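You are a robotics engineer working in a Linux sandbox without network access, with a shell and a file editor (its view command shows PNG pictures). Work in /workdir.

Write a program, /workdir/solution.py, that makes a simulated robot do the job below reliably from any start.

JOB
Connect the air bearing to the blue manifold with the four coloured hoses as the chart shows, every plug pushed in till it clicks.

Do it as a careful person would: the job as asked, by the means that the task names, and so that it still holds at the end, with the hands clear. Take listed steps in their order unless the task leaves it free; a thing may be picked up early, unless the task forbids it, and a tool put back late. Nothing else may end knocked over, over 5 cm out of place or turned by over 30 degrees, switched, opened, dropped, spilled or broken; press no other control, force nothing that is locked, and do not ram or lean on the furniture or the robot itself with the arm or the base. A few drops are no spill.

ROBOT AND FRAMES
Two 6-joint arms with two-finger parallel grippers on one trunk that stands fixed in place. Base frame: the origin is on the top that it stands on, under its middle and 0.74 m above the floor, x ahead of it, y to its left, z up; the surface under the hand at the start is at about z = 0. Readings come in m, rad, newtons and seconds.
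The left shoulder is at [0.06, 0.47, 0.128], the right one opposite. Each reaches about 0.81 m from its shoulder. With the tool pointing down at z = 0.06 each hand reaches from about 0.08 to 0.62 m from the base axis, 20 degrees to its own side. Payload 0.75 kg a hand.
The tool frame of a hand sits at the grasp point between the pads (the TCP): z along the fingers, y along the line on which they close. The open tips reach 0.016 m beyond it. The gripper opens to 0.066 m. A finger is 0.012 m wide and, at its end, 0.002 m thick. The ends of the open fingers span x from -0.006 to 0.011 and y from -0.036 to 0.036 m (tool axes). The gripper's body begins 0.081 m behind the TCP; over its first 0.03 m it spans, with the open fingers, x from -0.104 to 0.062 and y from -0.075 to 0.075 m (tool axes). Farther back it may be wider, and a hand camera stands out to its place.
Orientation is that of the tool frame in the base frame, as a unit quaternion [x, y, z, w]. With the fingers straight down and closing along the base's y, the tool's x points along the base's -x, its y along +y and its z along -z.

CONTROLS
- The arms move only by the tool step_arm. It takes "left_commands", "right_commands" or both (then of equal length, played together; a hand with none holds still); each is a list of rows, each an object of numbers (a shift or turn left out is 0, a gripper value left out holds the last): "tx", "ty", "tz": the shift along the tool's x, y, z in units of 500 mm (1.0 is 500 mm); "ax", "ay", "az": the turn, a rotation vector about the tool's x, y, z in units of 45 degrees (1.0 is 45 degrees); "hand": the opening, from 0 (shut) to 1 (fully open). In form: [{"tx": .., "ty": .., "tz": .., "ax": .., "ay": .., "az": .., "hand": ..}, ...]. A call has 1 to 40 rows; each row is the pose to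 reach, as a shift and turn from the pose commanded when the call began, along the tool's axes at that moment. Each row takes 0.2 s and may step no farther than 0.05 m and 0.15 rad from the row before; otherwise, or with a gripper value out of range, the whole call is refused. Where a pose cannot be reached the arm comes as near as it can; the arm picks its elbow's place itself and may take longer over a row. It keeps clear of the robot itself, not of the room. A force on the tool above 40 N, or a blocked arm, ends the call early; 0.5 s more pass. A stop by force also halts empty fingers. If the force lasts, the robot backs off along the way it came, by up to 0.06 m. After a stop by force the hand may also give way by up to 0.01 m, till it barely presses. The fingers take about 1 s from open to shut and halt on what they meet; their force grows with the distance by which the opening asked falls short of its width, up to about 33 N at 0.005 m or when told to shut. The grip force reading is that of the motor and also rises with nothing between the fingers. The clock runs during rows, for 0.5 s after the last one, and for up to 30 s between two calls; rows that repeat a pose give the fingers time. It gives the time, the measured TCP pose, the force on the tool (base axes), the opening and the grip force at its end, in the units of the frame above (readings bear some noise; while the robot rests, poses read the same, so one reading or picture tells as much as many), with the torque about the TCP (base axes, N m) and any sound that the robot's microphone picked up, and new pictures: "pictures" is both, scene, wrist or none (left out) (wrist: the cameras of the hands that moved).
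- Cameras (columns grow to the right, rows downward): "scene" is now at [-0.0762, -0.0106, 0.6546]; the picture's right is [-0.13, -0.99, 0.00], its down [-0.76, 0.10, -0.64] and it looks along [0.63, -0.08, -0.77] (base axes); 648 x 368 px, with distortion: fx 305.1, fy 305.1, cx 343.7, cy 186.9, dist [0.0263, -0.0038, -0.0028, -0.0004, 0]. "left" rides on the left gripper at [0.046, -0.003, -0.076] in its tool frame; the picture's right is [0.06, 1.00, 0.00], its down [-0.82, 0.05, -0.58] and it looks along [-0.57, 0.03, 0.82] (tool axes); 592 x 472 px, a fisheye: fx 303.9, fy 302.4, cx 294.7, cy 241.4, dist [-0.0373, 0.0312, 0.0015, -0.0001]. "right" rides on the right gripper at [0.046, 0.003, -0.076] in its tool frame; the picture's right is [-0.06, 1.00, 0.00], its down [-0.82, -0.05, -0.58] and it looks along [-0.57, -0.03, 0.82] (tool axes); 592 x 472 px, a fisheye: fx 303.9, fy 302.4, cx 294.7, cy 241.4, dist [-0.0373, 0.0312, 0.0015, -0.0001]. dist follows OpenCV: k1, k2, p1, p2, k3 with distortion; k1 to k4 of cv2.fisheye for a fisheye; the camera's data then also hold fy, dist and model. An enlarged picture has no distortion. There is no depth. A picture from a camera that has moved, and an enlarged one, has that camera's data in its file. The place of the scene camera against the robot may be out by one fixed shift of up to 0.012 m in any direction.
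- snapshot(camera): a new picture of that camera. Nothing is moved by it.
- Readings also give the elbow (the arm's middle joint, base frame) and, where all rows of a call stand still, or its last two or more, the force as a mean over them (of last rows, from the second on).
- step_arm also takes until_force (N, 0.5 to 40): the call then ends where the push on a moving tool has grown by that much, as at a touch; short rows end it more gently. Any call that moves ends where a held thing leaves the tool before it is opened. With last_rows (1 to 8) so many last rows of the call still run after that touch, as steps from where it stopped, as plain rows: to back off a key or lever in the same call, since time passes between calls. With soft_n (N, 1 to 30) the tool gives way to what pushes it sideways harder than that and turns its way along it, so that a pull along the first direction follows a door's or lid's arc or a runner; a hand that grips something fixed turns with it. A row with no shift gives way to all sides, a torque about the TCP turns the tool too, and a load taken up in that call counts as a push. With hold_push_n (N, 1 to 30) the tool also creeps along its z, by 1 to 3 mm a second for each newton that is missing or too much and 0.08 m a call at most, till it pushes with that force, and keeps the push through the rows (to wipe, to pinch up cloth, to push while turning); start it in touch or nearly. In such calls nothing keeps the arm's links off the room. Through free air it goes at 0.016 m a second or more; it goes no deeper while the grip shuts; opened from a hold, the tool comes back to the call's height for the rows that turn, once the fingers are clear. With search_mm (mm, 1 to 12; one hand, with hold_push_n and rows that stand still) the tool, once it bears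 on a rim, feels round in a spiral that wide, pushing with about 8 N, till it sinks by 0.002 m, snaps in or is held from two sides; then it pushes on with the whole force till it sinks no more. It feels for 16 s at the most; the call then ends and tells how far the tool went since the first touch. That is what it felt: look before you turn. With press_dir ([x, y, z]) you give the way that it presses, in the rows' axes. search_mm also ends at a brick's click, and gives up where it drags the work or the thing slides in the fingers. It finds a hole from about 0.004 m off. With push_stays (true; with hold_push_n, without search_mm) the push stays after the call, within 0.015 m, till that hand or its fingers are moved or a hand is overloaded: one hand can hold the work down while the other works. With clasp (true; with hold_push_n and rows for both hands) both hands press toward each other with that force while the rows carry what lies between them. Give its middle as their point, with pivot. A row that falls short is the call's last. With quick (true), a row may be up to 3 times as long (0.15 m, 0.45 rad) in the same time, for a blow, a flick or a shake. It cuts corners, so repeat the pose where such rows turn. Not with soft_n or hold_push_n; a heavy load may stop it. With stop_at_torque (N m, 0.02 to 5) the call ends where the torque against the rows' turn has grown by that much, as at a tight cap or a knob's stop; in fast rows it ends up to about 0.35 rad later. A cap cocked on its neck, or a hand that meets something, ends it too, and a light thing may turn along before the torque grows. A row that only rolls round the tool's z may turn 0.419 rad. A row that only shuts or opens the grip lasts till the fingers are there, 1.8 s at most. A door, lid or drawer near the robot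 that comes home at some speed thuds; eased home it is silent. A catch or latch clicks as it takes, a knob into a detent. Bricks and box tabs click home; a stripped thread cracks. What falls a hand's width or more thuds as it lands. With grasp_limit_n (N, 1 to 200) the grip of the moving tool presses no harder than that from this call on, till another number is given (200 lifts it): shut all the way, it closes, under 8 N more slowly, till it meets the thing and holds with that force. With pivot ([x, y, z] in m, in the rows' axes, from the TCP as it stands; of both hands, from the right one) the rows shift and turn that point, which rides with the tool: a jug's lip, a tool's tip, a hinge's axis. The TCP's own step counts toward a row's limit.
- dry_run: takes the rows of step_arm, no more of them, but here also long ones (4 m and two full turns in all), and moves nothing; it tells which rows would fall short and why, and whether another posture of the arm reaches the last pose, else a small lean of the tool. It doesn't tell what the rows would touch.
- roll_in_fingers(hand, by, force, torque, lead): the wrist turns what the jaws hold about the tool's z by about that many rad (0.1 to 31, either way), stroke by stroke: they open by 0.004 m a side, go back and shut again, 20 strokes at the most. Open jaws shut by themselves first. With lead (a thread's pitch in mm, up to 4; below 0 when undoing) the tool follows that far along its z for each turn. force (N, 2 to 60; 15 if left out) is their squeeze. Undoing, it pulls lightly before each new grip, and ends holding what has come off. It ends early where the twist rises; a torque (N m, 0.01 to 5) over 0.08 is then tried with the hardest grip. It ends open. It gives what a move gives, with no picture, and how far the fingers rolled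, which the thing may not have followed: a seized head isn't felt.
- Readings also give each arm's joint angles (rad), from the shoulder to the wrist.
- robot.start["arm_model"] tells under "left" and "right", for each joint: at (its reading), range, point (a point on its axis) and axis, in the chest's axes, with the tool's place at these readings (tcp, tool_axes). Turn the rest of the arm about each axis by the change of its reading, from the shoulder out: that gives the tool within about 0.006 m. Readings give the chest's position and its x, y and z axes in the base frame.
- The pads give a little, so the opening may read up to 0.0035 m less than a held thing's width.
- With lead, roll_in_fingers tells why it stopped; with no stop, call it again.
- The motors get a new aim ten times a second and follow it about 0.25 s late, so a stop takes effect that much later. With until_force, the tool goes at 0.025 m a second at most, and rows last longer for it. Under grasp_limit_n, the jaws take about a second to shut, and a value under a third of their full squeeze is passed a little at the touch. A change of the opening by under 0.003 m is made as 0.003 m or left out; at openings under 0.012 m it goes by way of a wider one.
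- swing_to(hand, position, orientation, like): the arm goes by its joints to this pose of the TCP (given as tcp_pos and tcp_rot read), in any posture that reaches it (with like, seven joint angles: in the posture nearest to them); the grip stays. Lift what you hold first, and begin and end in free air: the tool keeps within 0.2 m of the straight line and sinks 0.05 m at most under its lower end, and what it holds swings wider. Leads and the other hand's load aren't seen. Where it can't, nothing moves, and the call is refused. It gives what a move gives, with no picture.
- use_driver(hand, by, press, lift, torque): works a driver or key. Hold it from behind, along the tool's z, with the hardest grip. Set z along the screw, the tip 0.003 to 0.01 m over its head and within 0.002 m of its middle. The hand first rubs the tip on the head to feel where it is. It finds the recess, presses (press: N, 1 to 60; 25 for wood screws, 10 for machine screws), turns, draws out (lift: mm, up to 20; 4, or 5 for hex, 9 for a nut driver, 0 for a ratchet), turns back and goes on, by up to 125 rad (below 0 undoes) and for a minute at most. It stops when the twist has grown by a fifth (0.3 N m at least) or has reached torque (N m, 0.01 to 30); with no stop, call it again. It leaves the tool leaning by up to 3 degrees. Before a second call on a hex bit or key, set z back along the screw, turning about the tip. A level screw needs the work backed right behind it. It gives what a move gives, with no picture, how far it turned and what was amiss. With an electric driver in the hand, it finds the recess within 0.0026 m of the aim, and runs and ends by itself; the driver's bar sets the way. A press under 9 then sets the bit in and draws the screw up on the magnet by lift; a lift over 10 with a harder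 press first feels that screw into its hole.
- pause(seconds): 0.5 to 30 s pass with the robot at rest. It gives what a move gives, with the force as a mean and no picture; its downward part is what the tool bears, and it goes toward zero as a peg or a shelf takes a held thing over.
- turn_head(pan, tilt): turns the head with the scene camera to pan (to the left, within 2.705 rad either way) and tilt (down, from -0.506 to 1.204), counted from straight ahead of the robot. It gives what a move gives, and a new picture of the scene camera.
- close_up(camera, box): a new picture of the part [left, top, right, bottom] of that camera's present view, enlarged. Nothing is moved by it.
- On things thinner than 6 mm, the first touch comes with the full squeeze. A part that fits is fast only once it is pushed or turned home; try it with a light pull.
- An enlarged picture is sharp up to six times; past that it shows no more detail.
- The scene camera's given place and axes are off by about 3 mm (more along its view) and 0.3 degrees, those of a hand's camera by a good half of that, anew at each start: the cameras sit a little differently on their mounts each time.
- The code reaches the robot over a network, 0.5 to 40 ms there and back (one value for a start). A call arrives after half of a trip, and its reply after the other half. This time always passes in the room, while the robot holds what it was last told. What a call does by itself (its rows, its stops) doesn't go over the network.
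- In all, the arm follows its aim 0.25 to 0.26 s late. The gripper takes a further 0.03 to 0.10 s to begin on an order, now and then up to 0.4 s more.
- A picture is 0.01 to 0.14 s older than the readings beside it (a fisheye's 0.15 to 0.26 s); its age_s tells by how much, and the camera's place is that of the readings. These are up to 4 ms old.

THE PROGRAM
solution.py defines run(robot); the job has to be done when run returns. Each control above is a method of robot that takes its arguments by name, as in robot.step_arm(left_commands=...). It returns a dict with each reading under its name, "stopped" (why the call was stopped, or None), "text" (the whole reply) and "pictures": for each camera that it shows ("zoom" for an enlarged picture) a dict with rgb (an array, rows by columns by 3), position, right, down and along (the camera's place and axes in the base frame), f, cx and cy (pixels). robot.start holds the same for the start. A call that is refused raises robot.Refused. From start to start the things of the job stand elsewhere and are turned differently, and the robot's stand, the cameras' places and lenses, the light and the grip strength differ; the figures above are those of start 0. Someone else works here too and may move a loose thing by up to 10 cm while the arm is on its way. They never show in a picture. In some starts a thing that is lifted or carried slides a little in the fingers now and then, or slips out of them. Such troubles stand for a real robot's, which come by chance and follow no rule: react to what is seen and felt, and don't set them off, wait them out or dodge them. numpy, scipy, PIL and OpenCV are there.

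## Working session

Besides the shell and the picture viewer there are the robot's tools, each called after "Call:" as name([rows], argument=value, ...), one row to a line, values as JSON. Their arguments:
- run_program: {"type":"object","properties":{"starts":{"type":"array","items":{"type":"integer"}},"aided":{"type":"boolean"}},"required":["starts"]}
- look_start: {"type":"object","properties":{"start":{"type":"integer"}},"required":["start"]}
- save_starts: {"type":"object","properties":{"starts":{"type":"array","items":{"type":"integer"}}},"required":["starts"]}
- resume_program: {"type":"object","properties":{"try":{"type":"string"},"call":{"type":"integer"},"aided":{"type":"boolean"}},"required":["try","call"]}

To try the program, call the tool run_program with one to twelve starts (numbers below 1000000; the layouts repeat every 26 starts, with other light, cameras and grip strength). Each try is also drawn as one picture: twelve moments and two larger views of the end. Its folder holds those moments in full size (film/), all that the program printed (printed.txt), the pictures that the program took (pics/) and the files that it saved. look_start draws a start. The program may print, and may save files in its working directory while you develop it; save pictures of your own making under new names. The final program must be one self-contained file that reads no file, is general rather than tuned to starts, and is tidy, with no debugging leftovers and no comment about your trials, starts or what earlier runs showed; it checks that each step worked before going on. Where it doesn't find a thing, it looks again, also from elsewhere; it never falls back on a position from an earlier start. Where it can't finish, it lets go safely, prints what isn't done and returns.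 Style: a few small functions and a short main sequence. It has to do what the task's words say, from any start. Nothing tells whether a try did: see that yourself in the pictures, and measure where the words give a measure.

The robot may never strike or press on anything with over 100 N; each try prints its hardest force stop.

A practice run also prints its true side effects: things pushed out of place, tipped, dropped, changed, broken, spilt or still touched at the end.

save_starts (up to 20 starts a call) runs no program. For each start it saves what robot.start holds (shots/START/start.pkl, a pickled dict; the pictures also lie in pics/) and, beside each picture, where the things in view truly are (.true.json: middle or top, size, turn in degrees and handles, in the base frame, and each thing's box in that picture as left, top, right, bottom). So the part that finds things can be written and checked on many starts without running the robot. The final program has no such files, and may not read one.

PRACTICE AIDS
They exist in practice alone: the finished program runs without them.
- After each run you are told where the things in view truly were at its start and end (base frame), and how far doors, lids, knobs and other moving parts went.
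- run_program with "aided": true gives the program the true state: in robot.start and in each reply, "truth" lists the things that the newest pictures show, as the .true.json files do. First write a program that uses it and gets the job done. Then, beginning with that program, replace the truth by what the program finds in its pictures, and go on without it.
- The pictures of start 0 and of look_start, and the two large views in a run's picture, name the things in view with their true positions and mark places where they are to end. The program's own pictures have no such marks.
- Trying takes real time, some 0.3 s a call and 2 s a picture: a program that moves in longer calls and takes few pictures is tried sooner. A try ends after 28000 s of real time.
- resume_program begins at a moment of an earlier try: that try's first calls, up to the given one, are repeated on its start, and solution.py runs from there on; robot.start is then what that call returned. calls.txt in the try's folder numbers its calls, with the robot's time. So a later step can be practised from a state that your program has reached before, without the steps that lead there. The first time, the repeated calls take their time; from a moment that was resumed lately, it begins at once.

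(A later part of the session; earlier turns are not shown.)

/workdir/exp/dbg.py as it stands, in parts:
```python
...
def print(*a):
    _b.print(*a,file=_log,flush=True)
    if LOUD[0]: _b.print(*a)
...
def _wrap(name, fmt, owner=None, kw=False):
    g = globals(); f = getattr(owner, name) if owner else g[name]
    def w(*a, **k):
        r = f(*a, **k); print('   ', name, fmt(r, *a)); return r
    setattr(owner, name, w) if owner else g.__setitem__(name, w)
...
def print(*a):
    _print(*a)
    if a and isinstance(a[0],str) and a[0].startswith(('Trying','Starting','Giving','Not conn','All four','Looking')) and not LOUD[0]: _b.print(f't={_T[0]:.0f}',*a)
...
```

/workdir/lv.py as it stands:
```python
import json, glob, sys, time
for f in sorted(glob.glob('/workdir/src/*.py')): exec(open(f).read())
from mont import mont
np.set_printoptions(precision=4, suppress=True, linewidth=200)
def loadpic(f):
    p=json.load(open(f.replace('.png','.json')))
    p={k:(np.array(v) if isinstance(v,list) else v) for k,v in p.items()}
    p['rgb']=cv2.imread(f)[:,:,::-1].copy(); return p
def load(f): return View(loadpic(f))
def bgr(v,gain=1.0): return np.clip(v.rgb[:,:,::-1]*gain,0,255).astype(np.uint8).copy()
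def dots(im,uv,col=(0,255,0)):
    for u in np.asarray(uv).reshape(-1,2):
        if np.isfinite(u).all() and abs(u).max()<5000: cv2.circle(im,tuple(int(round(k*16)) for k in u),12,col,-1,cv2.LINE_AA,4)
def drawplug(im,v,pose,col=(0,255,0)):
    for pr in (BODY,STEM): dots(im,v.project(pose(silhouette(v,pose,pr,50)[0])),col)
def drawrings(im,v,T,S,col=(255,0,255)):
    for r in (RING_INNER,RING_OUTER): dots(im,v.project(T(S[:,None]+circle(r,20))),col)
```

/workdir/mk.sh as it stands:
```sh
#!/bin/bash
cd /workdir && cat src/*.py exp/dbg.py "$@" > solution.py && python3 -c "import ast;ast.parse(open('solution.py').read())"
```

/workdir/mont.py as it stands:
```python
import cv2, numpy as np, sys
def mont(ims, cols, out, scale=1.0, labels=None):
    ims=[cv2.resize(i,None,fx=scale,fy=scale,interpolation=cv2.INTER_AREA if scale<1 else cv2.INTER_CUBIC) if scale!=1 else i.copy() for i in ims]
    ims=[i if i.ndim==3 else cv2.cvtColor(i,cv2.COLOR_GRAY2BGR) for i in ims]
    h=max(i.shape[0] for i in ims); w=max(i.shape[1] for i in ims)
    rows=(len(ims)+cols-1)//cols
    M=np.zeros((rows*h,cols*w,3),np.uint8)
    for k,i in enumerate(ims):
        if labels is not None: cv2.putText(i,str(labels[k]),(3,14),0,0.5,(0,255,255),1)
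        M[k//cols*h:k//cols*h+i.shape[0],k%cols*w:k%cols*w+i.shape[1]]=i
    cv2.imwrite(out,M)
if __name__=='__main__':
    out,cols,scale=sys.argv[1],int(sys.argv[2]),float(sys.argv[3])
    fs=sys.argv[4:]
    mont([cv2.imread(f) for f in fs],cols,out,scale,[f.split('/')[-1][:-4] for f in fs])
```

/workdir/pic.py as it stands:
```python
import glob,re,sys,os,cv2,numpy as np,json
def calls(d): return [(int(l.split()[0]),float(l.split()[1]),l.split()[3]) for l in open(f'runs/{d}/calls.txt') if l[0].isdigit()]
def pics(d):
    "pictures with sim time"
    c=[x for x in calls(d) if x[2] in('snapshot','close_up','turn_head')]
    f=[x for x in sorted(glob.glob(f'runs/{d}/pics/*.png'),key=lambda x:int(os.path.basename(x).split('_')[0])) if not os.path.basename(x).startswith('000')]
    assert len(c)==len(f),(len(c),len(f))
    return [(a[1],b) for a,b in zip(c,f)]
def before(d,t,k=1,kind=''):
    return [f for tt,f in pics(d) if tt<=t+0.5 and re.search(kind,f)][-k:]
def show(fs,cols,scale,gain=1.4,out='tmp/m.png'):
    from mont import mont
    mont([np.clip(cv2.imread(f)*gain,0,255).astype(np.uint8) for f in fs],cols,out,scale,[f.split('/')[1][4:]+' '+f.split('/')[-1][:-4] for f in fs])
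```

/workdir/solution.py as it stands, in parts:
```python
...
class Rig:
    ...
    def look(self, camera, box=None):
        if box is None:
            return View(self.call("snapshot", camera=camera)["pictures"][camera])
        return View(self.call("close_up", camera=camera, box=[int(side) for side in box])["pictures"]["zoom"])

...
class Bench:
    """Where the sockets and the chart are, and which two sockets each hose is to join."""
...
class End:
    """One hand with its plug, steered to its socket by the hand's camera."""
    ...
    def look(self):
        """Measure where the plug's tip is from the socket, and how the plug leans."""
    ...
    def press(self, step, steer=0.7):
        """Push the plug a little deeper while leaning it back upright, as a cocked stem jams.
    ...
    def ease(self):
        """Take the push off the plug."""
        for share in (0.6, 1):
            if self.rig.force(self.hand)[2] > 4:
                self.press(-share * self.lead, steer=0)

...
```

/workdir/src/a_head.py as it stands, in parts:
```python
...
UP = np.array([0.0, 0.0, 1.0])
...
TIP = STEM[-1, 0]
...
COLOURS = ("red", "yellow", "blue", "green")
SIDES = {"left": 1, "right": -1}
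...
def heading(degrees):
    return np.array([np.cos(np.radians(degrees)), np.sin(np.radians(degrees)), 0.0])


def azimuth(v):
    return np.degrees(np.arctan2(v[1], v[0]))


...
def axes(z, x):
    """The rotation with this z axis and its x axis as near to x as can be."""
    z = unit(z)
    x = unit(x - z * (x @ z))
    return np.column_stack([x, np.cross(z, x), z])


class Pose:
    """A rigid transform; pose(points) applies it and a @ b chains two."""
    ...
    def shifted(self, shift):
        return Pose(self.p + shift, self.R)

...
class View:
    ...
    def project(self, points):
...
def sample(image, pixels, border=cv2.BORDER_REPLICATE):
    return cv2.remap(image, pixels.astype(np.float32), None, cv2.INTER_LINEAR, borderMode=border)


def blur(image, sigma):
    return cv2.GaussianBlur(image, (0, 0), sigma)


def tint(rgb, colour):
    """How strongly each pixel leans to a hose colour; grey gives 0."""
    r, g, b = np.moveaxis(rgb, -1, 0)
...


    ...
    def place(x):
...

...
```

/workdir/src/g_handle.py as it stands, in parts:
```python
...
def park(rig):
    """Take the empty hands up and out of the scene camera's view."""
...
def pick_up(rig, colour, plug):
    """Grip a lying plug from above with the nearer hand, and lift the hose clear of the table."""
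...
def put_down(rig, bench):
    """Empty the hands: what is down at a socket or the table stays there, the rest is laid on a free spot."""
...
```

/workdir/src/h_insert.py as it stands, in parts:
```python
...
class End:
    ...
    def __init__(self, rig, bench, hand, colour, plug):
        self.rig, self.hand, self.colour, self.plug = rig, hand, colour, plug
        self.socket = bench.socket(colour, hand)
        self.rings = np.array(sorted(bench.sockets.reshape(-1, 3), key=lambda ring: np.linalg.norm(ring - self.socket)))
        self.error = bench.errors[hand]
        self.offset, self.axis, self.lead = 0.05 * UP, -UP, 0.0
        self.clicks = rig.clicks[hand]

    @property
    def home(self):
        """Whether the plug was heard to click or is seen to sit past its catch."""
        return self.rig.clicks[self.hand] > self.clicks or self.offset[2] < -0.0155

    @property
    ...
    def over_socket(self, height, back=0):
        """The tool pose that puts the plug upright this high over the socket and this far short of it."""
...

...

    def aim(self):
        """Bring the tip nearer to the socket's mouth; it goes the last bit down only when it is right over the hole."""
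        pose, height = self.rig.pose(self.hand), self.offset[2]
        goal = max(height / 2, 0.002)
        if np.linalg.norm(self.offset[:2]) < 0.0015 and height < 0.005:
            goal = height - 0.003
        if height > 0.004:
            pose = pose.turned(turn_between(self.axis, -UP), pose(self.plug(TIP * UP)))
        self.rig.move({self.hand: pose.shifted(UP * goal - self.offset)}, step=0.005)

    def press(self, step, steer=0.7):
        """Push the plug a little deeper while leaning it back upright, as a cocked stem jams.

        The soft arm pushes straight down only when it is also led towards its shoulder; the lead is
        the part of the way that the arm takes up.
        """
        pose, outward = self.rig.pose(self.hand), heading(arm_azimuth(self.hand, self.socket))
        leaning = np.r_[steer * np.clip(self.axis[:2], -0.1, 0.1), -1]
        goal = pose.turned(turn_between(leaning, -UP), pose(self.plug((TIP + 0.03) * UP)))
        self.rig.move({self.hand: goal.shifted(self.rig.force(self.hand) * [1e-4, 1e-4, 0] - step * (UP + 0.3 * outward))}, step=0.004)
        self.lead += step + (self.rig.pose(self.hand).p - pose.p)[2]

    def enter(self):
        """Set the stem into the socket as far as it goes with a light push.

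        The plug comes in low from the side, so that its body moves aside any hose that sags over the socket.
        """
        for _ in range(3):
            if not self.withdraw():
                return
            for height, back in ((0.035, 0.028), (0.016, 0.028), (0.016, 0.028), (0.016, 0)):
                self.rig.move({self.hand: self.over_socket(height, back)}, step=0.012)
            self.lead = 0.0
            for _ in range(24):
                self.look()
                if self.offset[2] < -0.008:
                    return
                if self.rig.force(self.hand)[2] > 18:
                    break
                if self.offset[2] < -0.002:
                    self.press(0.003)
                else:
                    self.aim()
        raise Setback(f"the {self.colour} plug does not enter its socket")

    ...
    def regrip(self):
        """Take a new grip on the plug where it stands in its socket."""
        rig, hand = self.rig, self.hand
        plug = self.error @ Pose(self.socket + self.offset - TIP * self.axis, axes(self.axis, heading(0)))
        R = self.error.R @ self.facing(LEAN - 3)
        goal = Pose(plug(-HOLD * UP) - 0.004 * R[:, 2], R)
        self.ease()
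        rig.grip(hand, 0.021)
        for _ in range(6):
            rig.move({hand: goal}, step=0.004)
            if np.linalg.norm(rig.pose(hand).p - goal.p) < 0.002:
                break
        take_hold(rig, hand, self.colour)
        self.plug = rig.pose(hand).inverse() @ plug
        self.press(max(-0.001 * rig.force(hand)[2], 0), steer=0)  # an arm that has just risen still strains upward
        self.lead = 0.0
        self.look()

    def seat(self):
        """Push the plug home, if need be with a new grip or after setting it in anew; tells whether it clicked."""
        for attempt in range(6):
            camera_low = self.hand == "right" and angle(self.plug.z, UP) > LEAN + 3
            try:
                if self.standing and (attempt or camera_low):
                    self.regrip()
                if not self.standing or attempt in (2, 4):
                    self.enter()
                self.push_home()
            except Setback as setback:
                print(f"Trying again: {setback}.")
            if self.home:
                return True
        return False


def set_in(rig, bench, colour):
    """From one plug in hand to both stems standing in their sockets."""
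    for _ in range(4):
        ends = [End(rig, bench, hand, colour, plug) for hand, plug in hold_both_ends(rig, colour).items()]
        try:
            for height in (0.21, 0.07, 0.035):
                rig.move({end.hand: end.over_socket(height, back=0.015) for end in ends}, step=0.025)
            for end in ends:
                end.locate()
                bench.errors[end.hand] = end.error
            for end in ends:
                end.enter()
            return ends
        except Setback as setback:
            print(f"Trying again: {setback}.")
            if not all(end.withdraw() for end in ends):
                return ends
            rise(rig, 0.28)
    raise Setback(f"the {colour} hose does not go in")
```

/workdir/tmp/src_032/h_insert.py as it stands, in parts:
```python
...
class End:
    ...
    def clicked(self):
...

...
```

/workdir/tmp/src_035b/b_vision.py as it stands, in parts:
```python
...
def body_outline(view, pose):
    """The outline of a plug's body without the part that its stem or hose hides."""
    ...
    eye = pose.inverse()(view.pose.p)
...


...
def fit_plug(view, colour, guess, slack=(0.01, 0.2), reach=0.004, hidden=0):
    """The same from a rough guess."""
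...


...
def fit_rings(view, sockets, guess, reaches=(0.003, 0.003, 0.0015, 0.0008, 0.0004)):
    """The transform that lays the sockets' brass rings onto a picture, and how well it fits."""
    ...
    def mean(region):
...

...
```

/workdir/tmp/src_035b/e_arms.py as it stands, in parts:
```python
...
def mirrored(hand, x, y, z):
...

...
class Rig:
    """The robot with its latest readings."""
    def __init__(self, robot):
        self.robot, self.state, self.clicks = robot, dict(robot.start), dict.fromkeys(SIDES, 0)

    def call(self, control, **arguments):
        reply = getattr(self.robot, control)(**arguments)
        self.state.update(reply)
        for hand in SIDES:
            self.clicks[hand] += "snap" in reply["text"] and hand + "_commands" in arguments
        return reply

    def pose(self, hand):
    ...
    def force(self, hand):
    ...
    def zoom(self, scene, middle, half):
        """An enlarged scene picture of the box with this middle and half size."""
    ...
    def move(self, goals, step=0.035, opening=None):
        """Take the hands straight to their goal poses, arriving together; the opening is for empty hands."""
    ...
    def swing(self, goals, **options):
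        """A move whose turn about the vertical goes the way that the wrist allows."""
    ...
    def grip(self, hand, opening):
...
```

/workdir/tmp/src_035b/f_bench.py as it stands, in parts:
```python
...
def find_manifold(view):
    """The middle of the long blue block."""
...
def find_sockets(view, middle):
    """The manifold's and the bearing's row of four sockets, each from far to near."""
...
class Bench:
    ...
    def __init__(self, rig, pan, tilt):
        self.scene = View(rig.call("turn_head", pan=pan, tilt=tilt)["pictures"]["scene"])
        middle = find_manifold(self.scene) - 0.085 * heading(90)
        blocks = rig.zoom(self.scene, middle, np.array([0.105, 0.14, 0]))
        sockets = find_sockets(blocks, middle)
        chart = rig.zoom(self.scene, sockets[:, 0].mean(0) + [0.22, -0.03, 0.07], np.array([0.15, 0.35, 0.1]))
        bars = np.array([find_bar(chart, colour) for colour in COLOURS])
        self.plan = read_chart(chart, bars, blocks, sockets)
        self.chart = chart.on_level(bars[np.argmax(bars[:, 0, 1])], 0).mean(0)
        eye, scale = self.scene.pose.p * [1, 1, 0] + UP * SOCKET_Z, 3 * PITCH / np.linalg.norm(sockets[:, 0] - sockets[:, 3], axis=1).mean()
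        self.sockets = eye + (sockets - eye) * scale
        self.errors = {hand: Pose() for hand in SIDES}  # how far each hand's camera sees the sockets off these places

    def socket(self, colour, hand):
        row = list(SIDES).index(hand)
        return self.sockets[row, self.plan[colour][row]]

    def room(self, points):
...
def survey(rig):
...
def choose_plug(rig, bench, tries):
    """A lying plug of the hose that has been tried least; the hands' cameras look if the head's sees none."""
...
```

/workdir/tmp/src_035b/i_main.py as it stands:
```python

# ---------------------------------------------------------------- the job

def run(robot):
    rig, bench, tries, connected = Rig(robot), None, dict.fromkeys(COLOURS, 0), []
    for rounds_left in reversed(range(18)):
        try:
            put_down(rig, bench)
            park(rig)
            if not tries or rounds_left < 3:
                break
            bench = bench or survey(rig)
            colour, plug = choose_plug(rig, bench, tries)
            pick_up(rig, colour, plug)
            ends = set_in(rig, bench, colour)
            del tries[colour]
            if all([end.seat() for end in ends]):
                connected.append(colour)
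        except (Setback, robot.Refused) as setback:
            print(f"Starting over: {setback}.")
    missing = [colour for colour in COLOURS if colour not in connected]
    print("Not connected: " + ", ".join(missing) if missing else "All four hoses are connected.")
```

Call:
resume_program(try="041_start1051", call=680)

```text
start 1051: the program ran to its end; ended at 612 s after 4 calls; force stops 0; side effects: none; picture: runs/043_start1051/film.png
truly, at the start (base frame, m): blue test hose middle [0.44, 0.139, 0.004]; blue hose plug middle [0.394, 0.055, 0.008], turned 158.0 degrees; blue hose plug middle [0.457, 0.044, 0.008], turned 169.0 degrees; yellow test hose middle [0.242, -0.508, 0.004]; yellow hose plug middle [0.257, -0.413, 0.008], turned 149.0 degrees; yellow hose plug middle [0.313, -0.443, 0.008], turned -24.0 degrees; red test hose middle [0.256, 0.121, 0.004]; red hose plug middle [0.254, 0.024, 0.008], turned 19.0 degrees; red hose plug middle [0.315, 0.044, 0.008], turned -163.0 degrees; green test hose middle [0.437, -0.512, 0.004]; green hose plug middle [0.425, -0.416, 0.008], turned 164.0 degrees; green hose plug middle [0.487, -0.429, 0.008], turned 161.0 degrees
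truly, at the end (base frame, m): blue test hose middle [0.418, -0.132, 0.136]; blue hose plug middle [0.433, -0.066, 0.052], turned 161.0 degrees; blue hose plug middle [0.391, -0.185, 0.046], turned 155.0 degrees; yellow test hose middle [0.354, -0.123, 0.131]; yellow hose plug middle [0.307, -0.185, 0.046], turned 2.0 degrees; yellow hose plug middle [0.391, -0.065, 0.046], turned 25.0 degrees; red test hose middle [0.396, -0.126, 0.131]; red hose plug middle [0.349, -0.065, 0.046], turned 172.0 degrees; red hose plug middle [0.433, -0.185, 0.046], turned 154.0 degrees; green test hose middle [0.334, -0.125, 0.134]; green hose plug middle [0.349, -0.185, 0.046], turned 14.0 degrees; green hose plug middle [0.307, -0.065, 0.046], turned 19.0 degrees
```

Call:
resume_program(try="041_start1022", call=1638)

```text
start 1022: the program ran to its end; ended at 2075 s after 4 calls; force stops 0; side effects: none; picture: runs/044_start1022/film.png
truly, at the start (base frame, m): blue test hose middle [0.369, 0.256, 0.004]; blue hose plug middle [0.3, 0.188, 0.008], turned 142.0 degrees; blue hose plug middle [0.358, 0.16, 0.008], turned 153.0 degrees; yellow test hose middle [0.115, -0.3, 0.004]; yellow hose plug middle [0.081, -0.21, 0.008], turned 178.0 degrees; yellow hose plug middle [0.144, -0.208, 0.008], turned 6.0 degrees; red test hose middle [0.22, 0.053, 0.027]; red hose plug middle [0.128, 0.029, 0.008], turned -37.0 degrees; red hose plug middle [0.18, -0.013, 0.008], turned -28.0 degrees; green test hose middle [0.349, -0.361, 0.004]; green hose plug middle [0.32, -0.268, 0.008], turned 174.0 degrees; green hose plug middle [0.384, -0.27, 0.008], turned 171.0 degrees; hose chart middle [0.529, -0.03, 0.133], turned -92.0 degrees
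truly, at the end (base frame, m): blue test hose middle [0.254, -0.04, 0.104]; blue hose plug middle [0.291, -0.085, 0.046], turned 32.0 degrees; blue hose plug middle [0.321, 0.021, 0.047], turned 94.0 degrees; yellow test hose middle [0.24, -0.02, 0.131]; yellow hose plug middle [0.291, 0.035, 0.046], turned 152.0 degrees; yellow hose plug middle [0.207, -0.085, 0.046], turned 162.0 degrees; red test hose middle [0.34, 0.264, 0.01]; red hose plug middle [0.309, 0.316, 0.008], turned -106.0 degrees; red hose plug middle [0.334, 0.34, 0.012], turned -137.0 degrees; green test hose middle [0.213, -0.011, 0.125]; green hose plug middle [0.207, 0.035, 0.048], turned 154.0 degrees; green hose plug middle [0.203, -0.025, 0.024], turned -178.0 degrees
```

```bash
cd /workdir && ls runs/043_start1051/pics runs/044_start1022/pics | grep png; python3 - <<'E'
from pic import *
fs=sorted(glob.glob('runs/043_start1051/pics/*zoom*.png'))+sorted(glob.glob('runs/044_start1022/pics/*zoom*.png'))
for f in fs: print(f,cv2.imread(f).shape,json.load(open(f.replace('.png','.json')))['f'])
from mont import mont
ims=[np.clip(cv2.imread(f)*1.4,0,255).astype(np.uint8) for f in fs]
H=max(i.shape[0] for i in ims)
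rows=[np.hstack([np.pad(i,((0,H-i.shape[0]),(0,4),(0,0))) for i in ims[k:k+3]]) for k in (0,3)]
W=max(r.shape[1] for r in rows); m=np.vstack([np.pad(r,((0,0),(0,W-r.shape[1]),(0,0))) for r in rows]); print(m.shape)
cv2.imwrite('tmp/m.png',cv2.resize(m,None,fx=0.8,fy=0.8,interpolation=cv2.INTER_AREA))
E
```

```text
732_scene.png
733_zoom.png
734_zoom.png
735_zoom.png
1714_scene.png
1715_zoom.png
1716_zoom.png
1717_zoom.png
runs/043_start1051/pics/733_zoom.png (372, 648, 3) 1664.6
runs/043_start1051/pics/734_zoom.png (372, 648, 3) 1664.6
runs/043_start1051/pics/735_zoom.png (372, 648, 3) 1664.6
runs/044_start1022/pics/1715_zoom.png (372, 648, 3) 1486.6
runs/044_start1022/pics/1716_zoom.png (372, 648, 3) 1488.3
runs/044_start1022/pics/1717_zoom.png (372, 648, 3) 1486.6
(744, 1956, 3)
```

View /workdir/tmp/m.png

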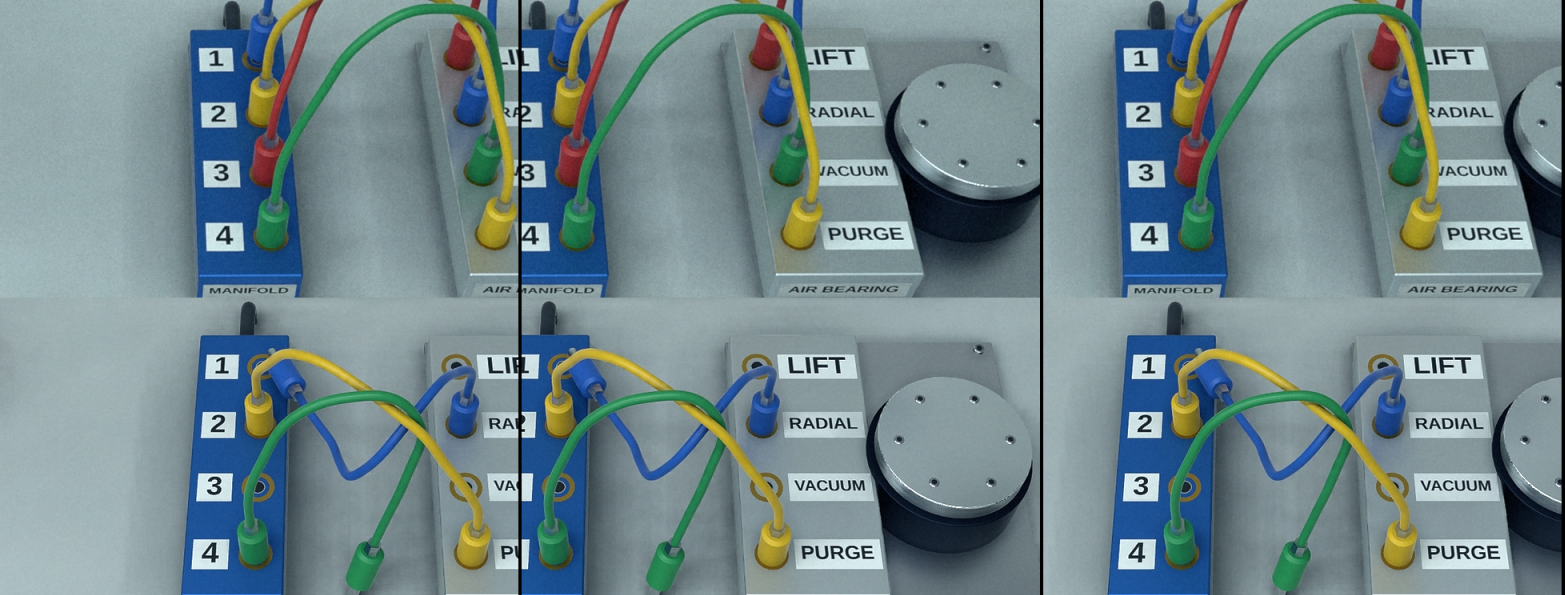

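```bash
cd /workdir && cat > t30.py <<'E'
from lv import *
from pic import pics
PLAN={'red': (2, 0), 'yellow': (1, 3), 'blue': (0, 1), 'green': (3, 2)}
def sockets_of(d):
    P=[f for t,f in pics(d)]; scene=load(P[0]); middle=find_manifold(scene)-0.085*heading(90)
    blocks=load(P[1]); S=find_sockets(blocks,middle)
    return np.array([fit_rings(blocks,row,Pose(),(0.0015,0.0008,0.0004))[0](row) for row in S]),S,blocks
def height(view,colour,socket):
    guess=Pose(socket+UP*(TIP-0.016+0.002),axes(-UP,heading(0)))
    plug,q=fit_plug(view,colour,guess,slack=(0.003,0.05),reach=0.003,hidden=TIP)
    eye=view.pose.p; k=np.linalg.norm((socket-eye)[:2])/np.linalg.norm((plug.p-eye)[:2])
    return (eye+(plug.p-eye)*k-socket)[2]-TIP,q,plug
if __name__=='__main__':
  ims=[]
  for d,f in (('041_start1051','runs/043_start1051/pics/735_zoom.png'),('041_start1022','runs/044_start1022/pics/1717_zoom.png')):
    S,S0,b=sockets_of(d); v=load(f); im=bgr(v,1.4)
    for c in COLOURS:
        for r in (0,1):
            h,q,pl=height(v,c,S[r,PLAN[c][r]]); h0=height(v,c,S0[r,PLAN[c][r]])[0]
            print(d,c,r,f'{h*1000:.1f} {h0*1000:.1f} q {q:.2f}'); dots(im,v.project(pl(body_outline(v,pl)[0][::2])),(255,255,255))
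    ims.append(im[:,80:520])
  cv2.imwrite('tmp/m.png',cv2.resize(np.hstack(ims),None,fx=1.7,fy=1.7))
E
python3 t30.py
```

```text
041_start1051 red 0 -15.4 -15.2 q 0.50
041_start1051 red 1 -16.2 -16.2 q 0.62
041_start1051 yellow 0 -16.2 -16.0 q 0.42
041_start1051 yellow 1 -16.4 -16.7 q 0.89
041_start1051 blue 0 -15.9 -15.8 q 0.53
041_start1051 blue 1 -16.1 -16.2 q 0.66
041_start1051 green 0 -18.1 -18.9 q 0.64
041_start1051 green 1 -16.1 -16.3 q 0.74
041_start1022 red 0 -19.7 -20.3 q 0.33
041_start1022 red 1 -14.6 -14.4 q 0.24
041_start1022 yellow 0 -18.0 -17.9 q 0.58
041_start1022 yellow 1 -18.0 -18.0 q 0.68
041_start1022 blue 0 -14.7 -14.9 q 0.20
041_start1022 blue 1 -16.1 -16.0 q 0.93
041_start1022 green 0 -13.4 -13.6 q 0.76
041_start1022 green 1 -14.5 -13.9 q 0.20
```

View /workdir/tmp/m.png

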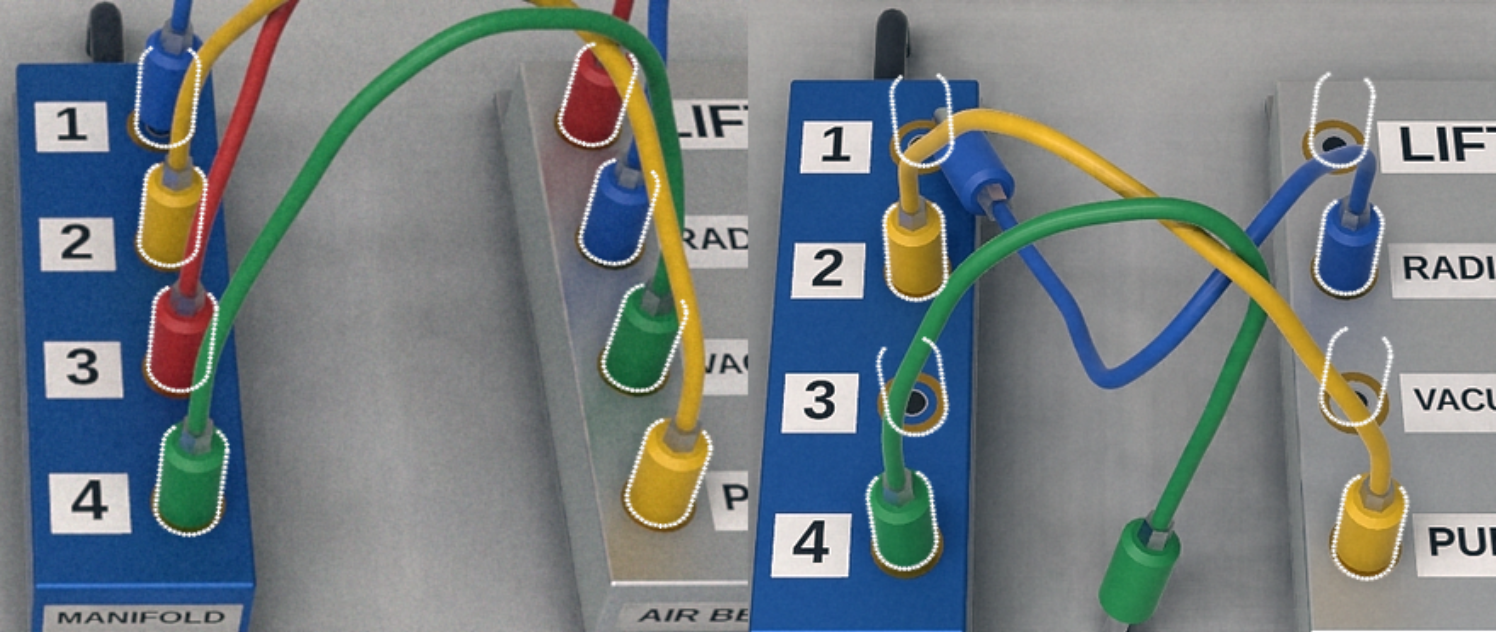

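```bash
cd /workdir && cat > t31.py <<'E'
from lv import *
from t30 import sockets_of, PLAN
def depth_scores(view, colour, socket):
    depths = np.arange(0.008, 0.0185, 0.0005)
    front = azimuth(view.pose.p - socket)
    def band(radius, heights):
        points = np.array([radius * heading(front + a) + UP * h for a in range(-50, 51, 10) for h in heights])
        pixels = view.project(socket + points + UP * (TIP - depths)[:, None, None])
        return np.maximum(sample(tinted, pixels), 0)
    tinted = tint(blur(view.rgb, 0.8), colour)
    foot, under, top, nut = band(0.008, (-0.012, -0.011, -0.01)), band(0.008, (-0.014, -0.015, -0.016)), band(0.0045, (0.011, 0.012, 0.013)), band(0.004, (0.015,0.017,0.019))
    scale=np.percentile(band(0.008,(-0.005,0,0.005)),80)+5
    f=lambda x: np.minimum(x/scale,1).mean(1)
    return depths, f(foot)-f(under), f(top)-f(nut)
if __name__=='__main__':
  np.set_printoptions(precision=0)
  for d,f in (('041_start1051','runs/043_start1051/pics/735_zoom.png'),('041_start1022','runs/044_start1022/pics/1717_zoom.png')):
    S,S0,b=sockets_of(d); v=load(f)
    for c in COLOURS:
        for r in (0,1):
            D,a,b=depth_scores(v,c,S0[r,PLAN[c][r]])
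            print(d[9:],c,r,f'foot {D[a.argmax()]*1000:.1f} {a.max():.2f} nut {D[b.argmax()]*1000:.1f} {b.max():.2f} both {D[(a+b).argmax()]*1000:.1f} {(a+b).max():.2f}')
E
python3 t31.py
```

```text
1051 red 0 foot 16.0 0.39 nut 14.5 0.82 both 15.0 1.16
1051 red 1 foot 16.0 0.48 nut 17.0 0.64 both 16.5 1.11
1051 yellow 0 foot 18.0 0.51 nut 15.5 0.88 both 16.5 1.26
1051 yellow 1 foot 18.0 0.43 nut 16.0 0.67 both 17.0 1.00
1051 blue 0 foot 8.5 0.27 nut 8.0 0.45 both 8.5 0.72
1051 blue 1 foot 16.0 0.67 nut 15.5 0.71 both 16.0 1.38
1051 green 0 foot 17.0 0.60 nut 16.0 0.77 both 16.5 1.31
1051 green 1 foot 17.0 0.49 nut 15.5 0.70 both 16.5 1.13
1022 red 0 foot 8.0 0.00 nut 8.0 0.00 both 8.0 0.00
1022 red 1 foot 10.5 0.01 nut 8.0 0.04 both 8.5 0.04
1022 yellow 0 foot 18.0 0.59 nut 15.5 0.77 both 17.0 1.15
1022 yellow 1 foot 18.0 0.34 nut 14.5 0.56 both 15.5 0.73
1022 blue 0 foot 14.5 0.28 nut 8.0 0.36 both 14.5 0.28
1022 blue 1 foot 15.0 0.68 nut 15.0 0.58 both 15.0 1.26
1022 green 0 foot 14.0 0.58 nut 12.0 0.70 both 13.0 1.21
1022 green 1 foot 10.5 0.00 nut 8.0 0.00 both 10.5 0.00
```

```bash
cd /workdir && python3 - <<'E'
p='src/c_spot.py'; s=open(p).read()
s+='''

def plug_depth(view, colour, socket):
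    """How deep a plug stands in a socket, judged by where its colour begins and ends; 0 if there is none."""
    tinted, front = tint(blur(view.rgb, 0.8), colour), azimuth(view.pose.p - socket)
    depths = np.arange(0.006, 0.0185, 0.0005)

    def band(radius, height):
        arc = [radius * heading(front + a) + UP * (height + h) for a in range(-50, 51, 10) for h in (-0.001, 0, 0.001)]
        return np.maximum(sample(tinted, view.project(socket + UP * (TIP - depths)[:, None, None] + arc)), 0)

    full = np.percentile(band(0.008, 0), 80) + 5
    gap, foot, shoulder, nut = (np.minimum(band(radius, height) / full, 1).mean(1)
                                for radius, height in ((0.008, -0.015), (0.008, -0.011), (0.0045, 0.012), (0.004, 0.016)))
    score = foot - gap + shoulder - nut
    return depths[score.argmax()] * (score.max() > 0.45)
'''
open(p,'w').write(s)

p='src/f_bench.py'; s=open(p).read()
s=s.replace('''        sockets = find_sockets(blocks, middle)
''','''        self.sighted = sockets = find_sockets(blocks, middle)
''')
s=s.replace('''    def socket(self, colour, hand):
        row = list(SIDES).index(hand)
        return self.sockets[row, self.plan[colour][row]]
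''','''    def place(self, colour, hand):
        """The row and number of the socket for this hand's end of a hose."""
        row = list(SIDES).index(hand)
        return row, self.plan[colour][row]

    def unseated(self, rig, ends):
        """Those of the plugged-in ends that have not clicked or that the head's camera sees standing proud."""
        view = rig.zoom(self.scene, self.sighted.mean((0, 1)) + 0.014 * UP, np.array([0.085, 0.085, 0.025]))
        return [end for end in ends
                if not end.home or plug_depth(view, end.colour, self.sighted[self.place(end.colour, end.hand)]) < 0.0142]
''')
open(p,'w').write(s)

p='src/h_insert.py'; s=open(p).read()
s=s.replace("self.socket = bench.socket(colour, hand)","self.socket = bench.sockets[bench.place(colour, hand)]")
s=s.replace('''        self.clicks = rig.clicks[hand]

    @property
    def home(self):
        """Whether the plug was heard to click or is seen to sit past its catch."""
        return self.rig.clicks[self.hand] > self.clicks or self.offset[2] < -0.0155
''','''        self.clicked, self.visits = False, 0

    @property
    def home(self):
        """Whether the plug was heard to click or is seen to sit past its catch."""
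        return self.clicked or self.offset[2] < -0.0155
''')
s=s.replace('''        self.rig.move({self.hand: goal.shifted(self.rig.force(self.hand) * [1e-4, 1e-4, 0] - step * (UP + 0.3 * outward))}, step=0.004)
''','''        self.move(goal.shifted(self.rig.force(self.hand) * [1e-4, 1e-4, 0] - step * (UP + 0.3 * outward)))
''')
s=s.replace('''    def aim(self):''','''    def move(self, goal, step=0.004):
        """A slow move of the hand, listening for the click."""
        self.clicked |= "snap" in self.rig.move({self.hand: goal}, step)["text"]

    def aim(self):''')
s=s.replace("self.rig.move({self.hand: pose.shifted(UP * goal - self.offset)}, step=0.005)","self.move(pose.shifted(UP * goal - self.offset), step=0.005)")
s=s.replace("self.rig.move({self.hand: self.over_socket(height, back)}, step=0.012)","self.move(self.over_socket(height, back), step=0.012)")
s=s.replace('''        rig.grip(hand, 0.021)
        for _ in range(6):
            rig.move({hand: goal}, step=0.004)
''','''        rig.grip(hand, 0.024)
        for _ in range(6):
            self.move(goal)
''')
s=s.replace('''

def set_in(''','''
    def revisit(self):
        """Come back with the empty hand to a plug that stands in its socket, and push it home."""
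        self.offset, self.axis, self.lead = -0.013 * UP, -UP, 0.0
        self.clicked, self.visits = False, self.visits + 1
        near = self.over_socket(self.offset[2]) @ Pose(-0.05 * UP)
        self.rig.swing({self.hand: near.shifted(mirrored(self.hand, 0, 0.08, 0.12))}, opening=0.024)
        for goal in (near, near, self.over_socket(self.offset[2])):
            self.move(goal, step=0.012)
        self.regrip()
        self.seat()


def set_in(''')
s=s.replace('''after setting it in anew; tells whether it clicked."""''','''after setting it in anew."""''')
s=s.replace('''            if self.home:
                return True
        return False

    def revisit''','''            if self.home:
                return

    def revisit''')
open(p,'w').write(s)

p='src/e_arms.py'; s=open(p).read()
s=s.replace('''        self.robot, self.state, self.clicks = robot, dict(robot.start), dict.fromkeys(SIDES, 0)
''','''        self.robot, self.state = robot, dict(robot.start)
''')
s=s.replace('''        for hand in SIDES:
            self.clicks[hand] += "snap" in reply["text"] and hand + "_commands" in arguments
''','')
open(p,'w').write(s)

open('src/i_main.py','w').write('''

# ---------------------------------------------------------------- the job

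def run(robot):
    rig, bench, tries, ends, unseated = Rig(robot), None, dict.fromkeys(COLOURS, 0), [], []
    for rounds_left in reversed(range(24)):
        try:
            put_down(rig, bench)
            park(rig)
            bench = bench or survey(rig)
            unseated = bench.unseated(rig, ends)
            to_revisit = [end for end in unseated if end.visits < 2]
            if rounds_left < 3 or not (tries or to_revisit):
                break
            if to_revisit:
                to_revisit[0].revisit()
                continue
            colour, plug = choose_plug(rig, bench, tries)
            pick_up(rig, colour, plug)
            ends += set_in(rig, bench, colour)
            del tries[colour]
            for end in ends[-2:]:
                end.seat()
        except (Setback, robot.Refused) as setback:
            print(f"Starting over: {setback}.")
    missing = sorted({*tries, *(end.colour for end in unseated)})
    print("Not connected: " + ", ".join(missing) if missing else "All four hoses are connected.")
''')
E
grep -n "snap" runs/041_start*/log.txt | grep -v "step_arm \['sound" | sed 's/.*>>//' | sort | uniq -c | sort -rn | head -5; grep -h -B1 -A1 "snap" runs/041_start*/log.txt runs/035_start*/log.txt | grep -A1 snap | grep -v "snap\|^--" | awk '{print substr($1,1,2)}' | sort | uniq -c
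```

```text
     95  step_arm ['heard: snap']
    183 t=
```

```bash
cd /workdir && cat >> exp/dbg.py <<'E'
_un=Bench.unseated
def _un2(self,rig,ends):
    r=_un(self,rig,ends)
    for t in rig.state.get('truth',[]):
        if 'plug' in t['name'] and t['centre'][2]>0.03: print('    truth',t['name'].split()[0],t['centre'])
    print('    unseated',[(e.colour,e.hand,e.home) for e in r]); return r
Bench.unseated=_un2
_wrap('plug_depth', lambda r, v, c, s: f'{c} {s} {r*1000:.1f}')
_rv=End.revisit
def _rv2(self):
    print('=====',self.colour,'revisit'); print('Looking: revisit',self.colour,self.hand); _rv(self)
End.revisit=_rv2
E
cat > exp/e44.py <<'E'

_seat=End.seat
def _half(self):
    if self.visits==0 and np.random.default_rng().random()<0.4:
        for _ in range(5):
            self.look()
            if self.offset[2] < -0.0115 or self.rig.force(self.hand)[2]>12 or self.home: break
            self.press(0.003)
        self.ease(); self.clicked=True; print('    left proud'); return
    _seat(self)
End.seat=_half
E
./mk.sh exp/e44.py; python3 -m pyflakes solution.py 2>/dev/null | head
```

```text
(no output)
```

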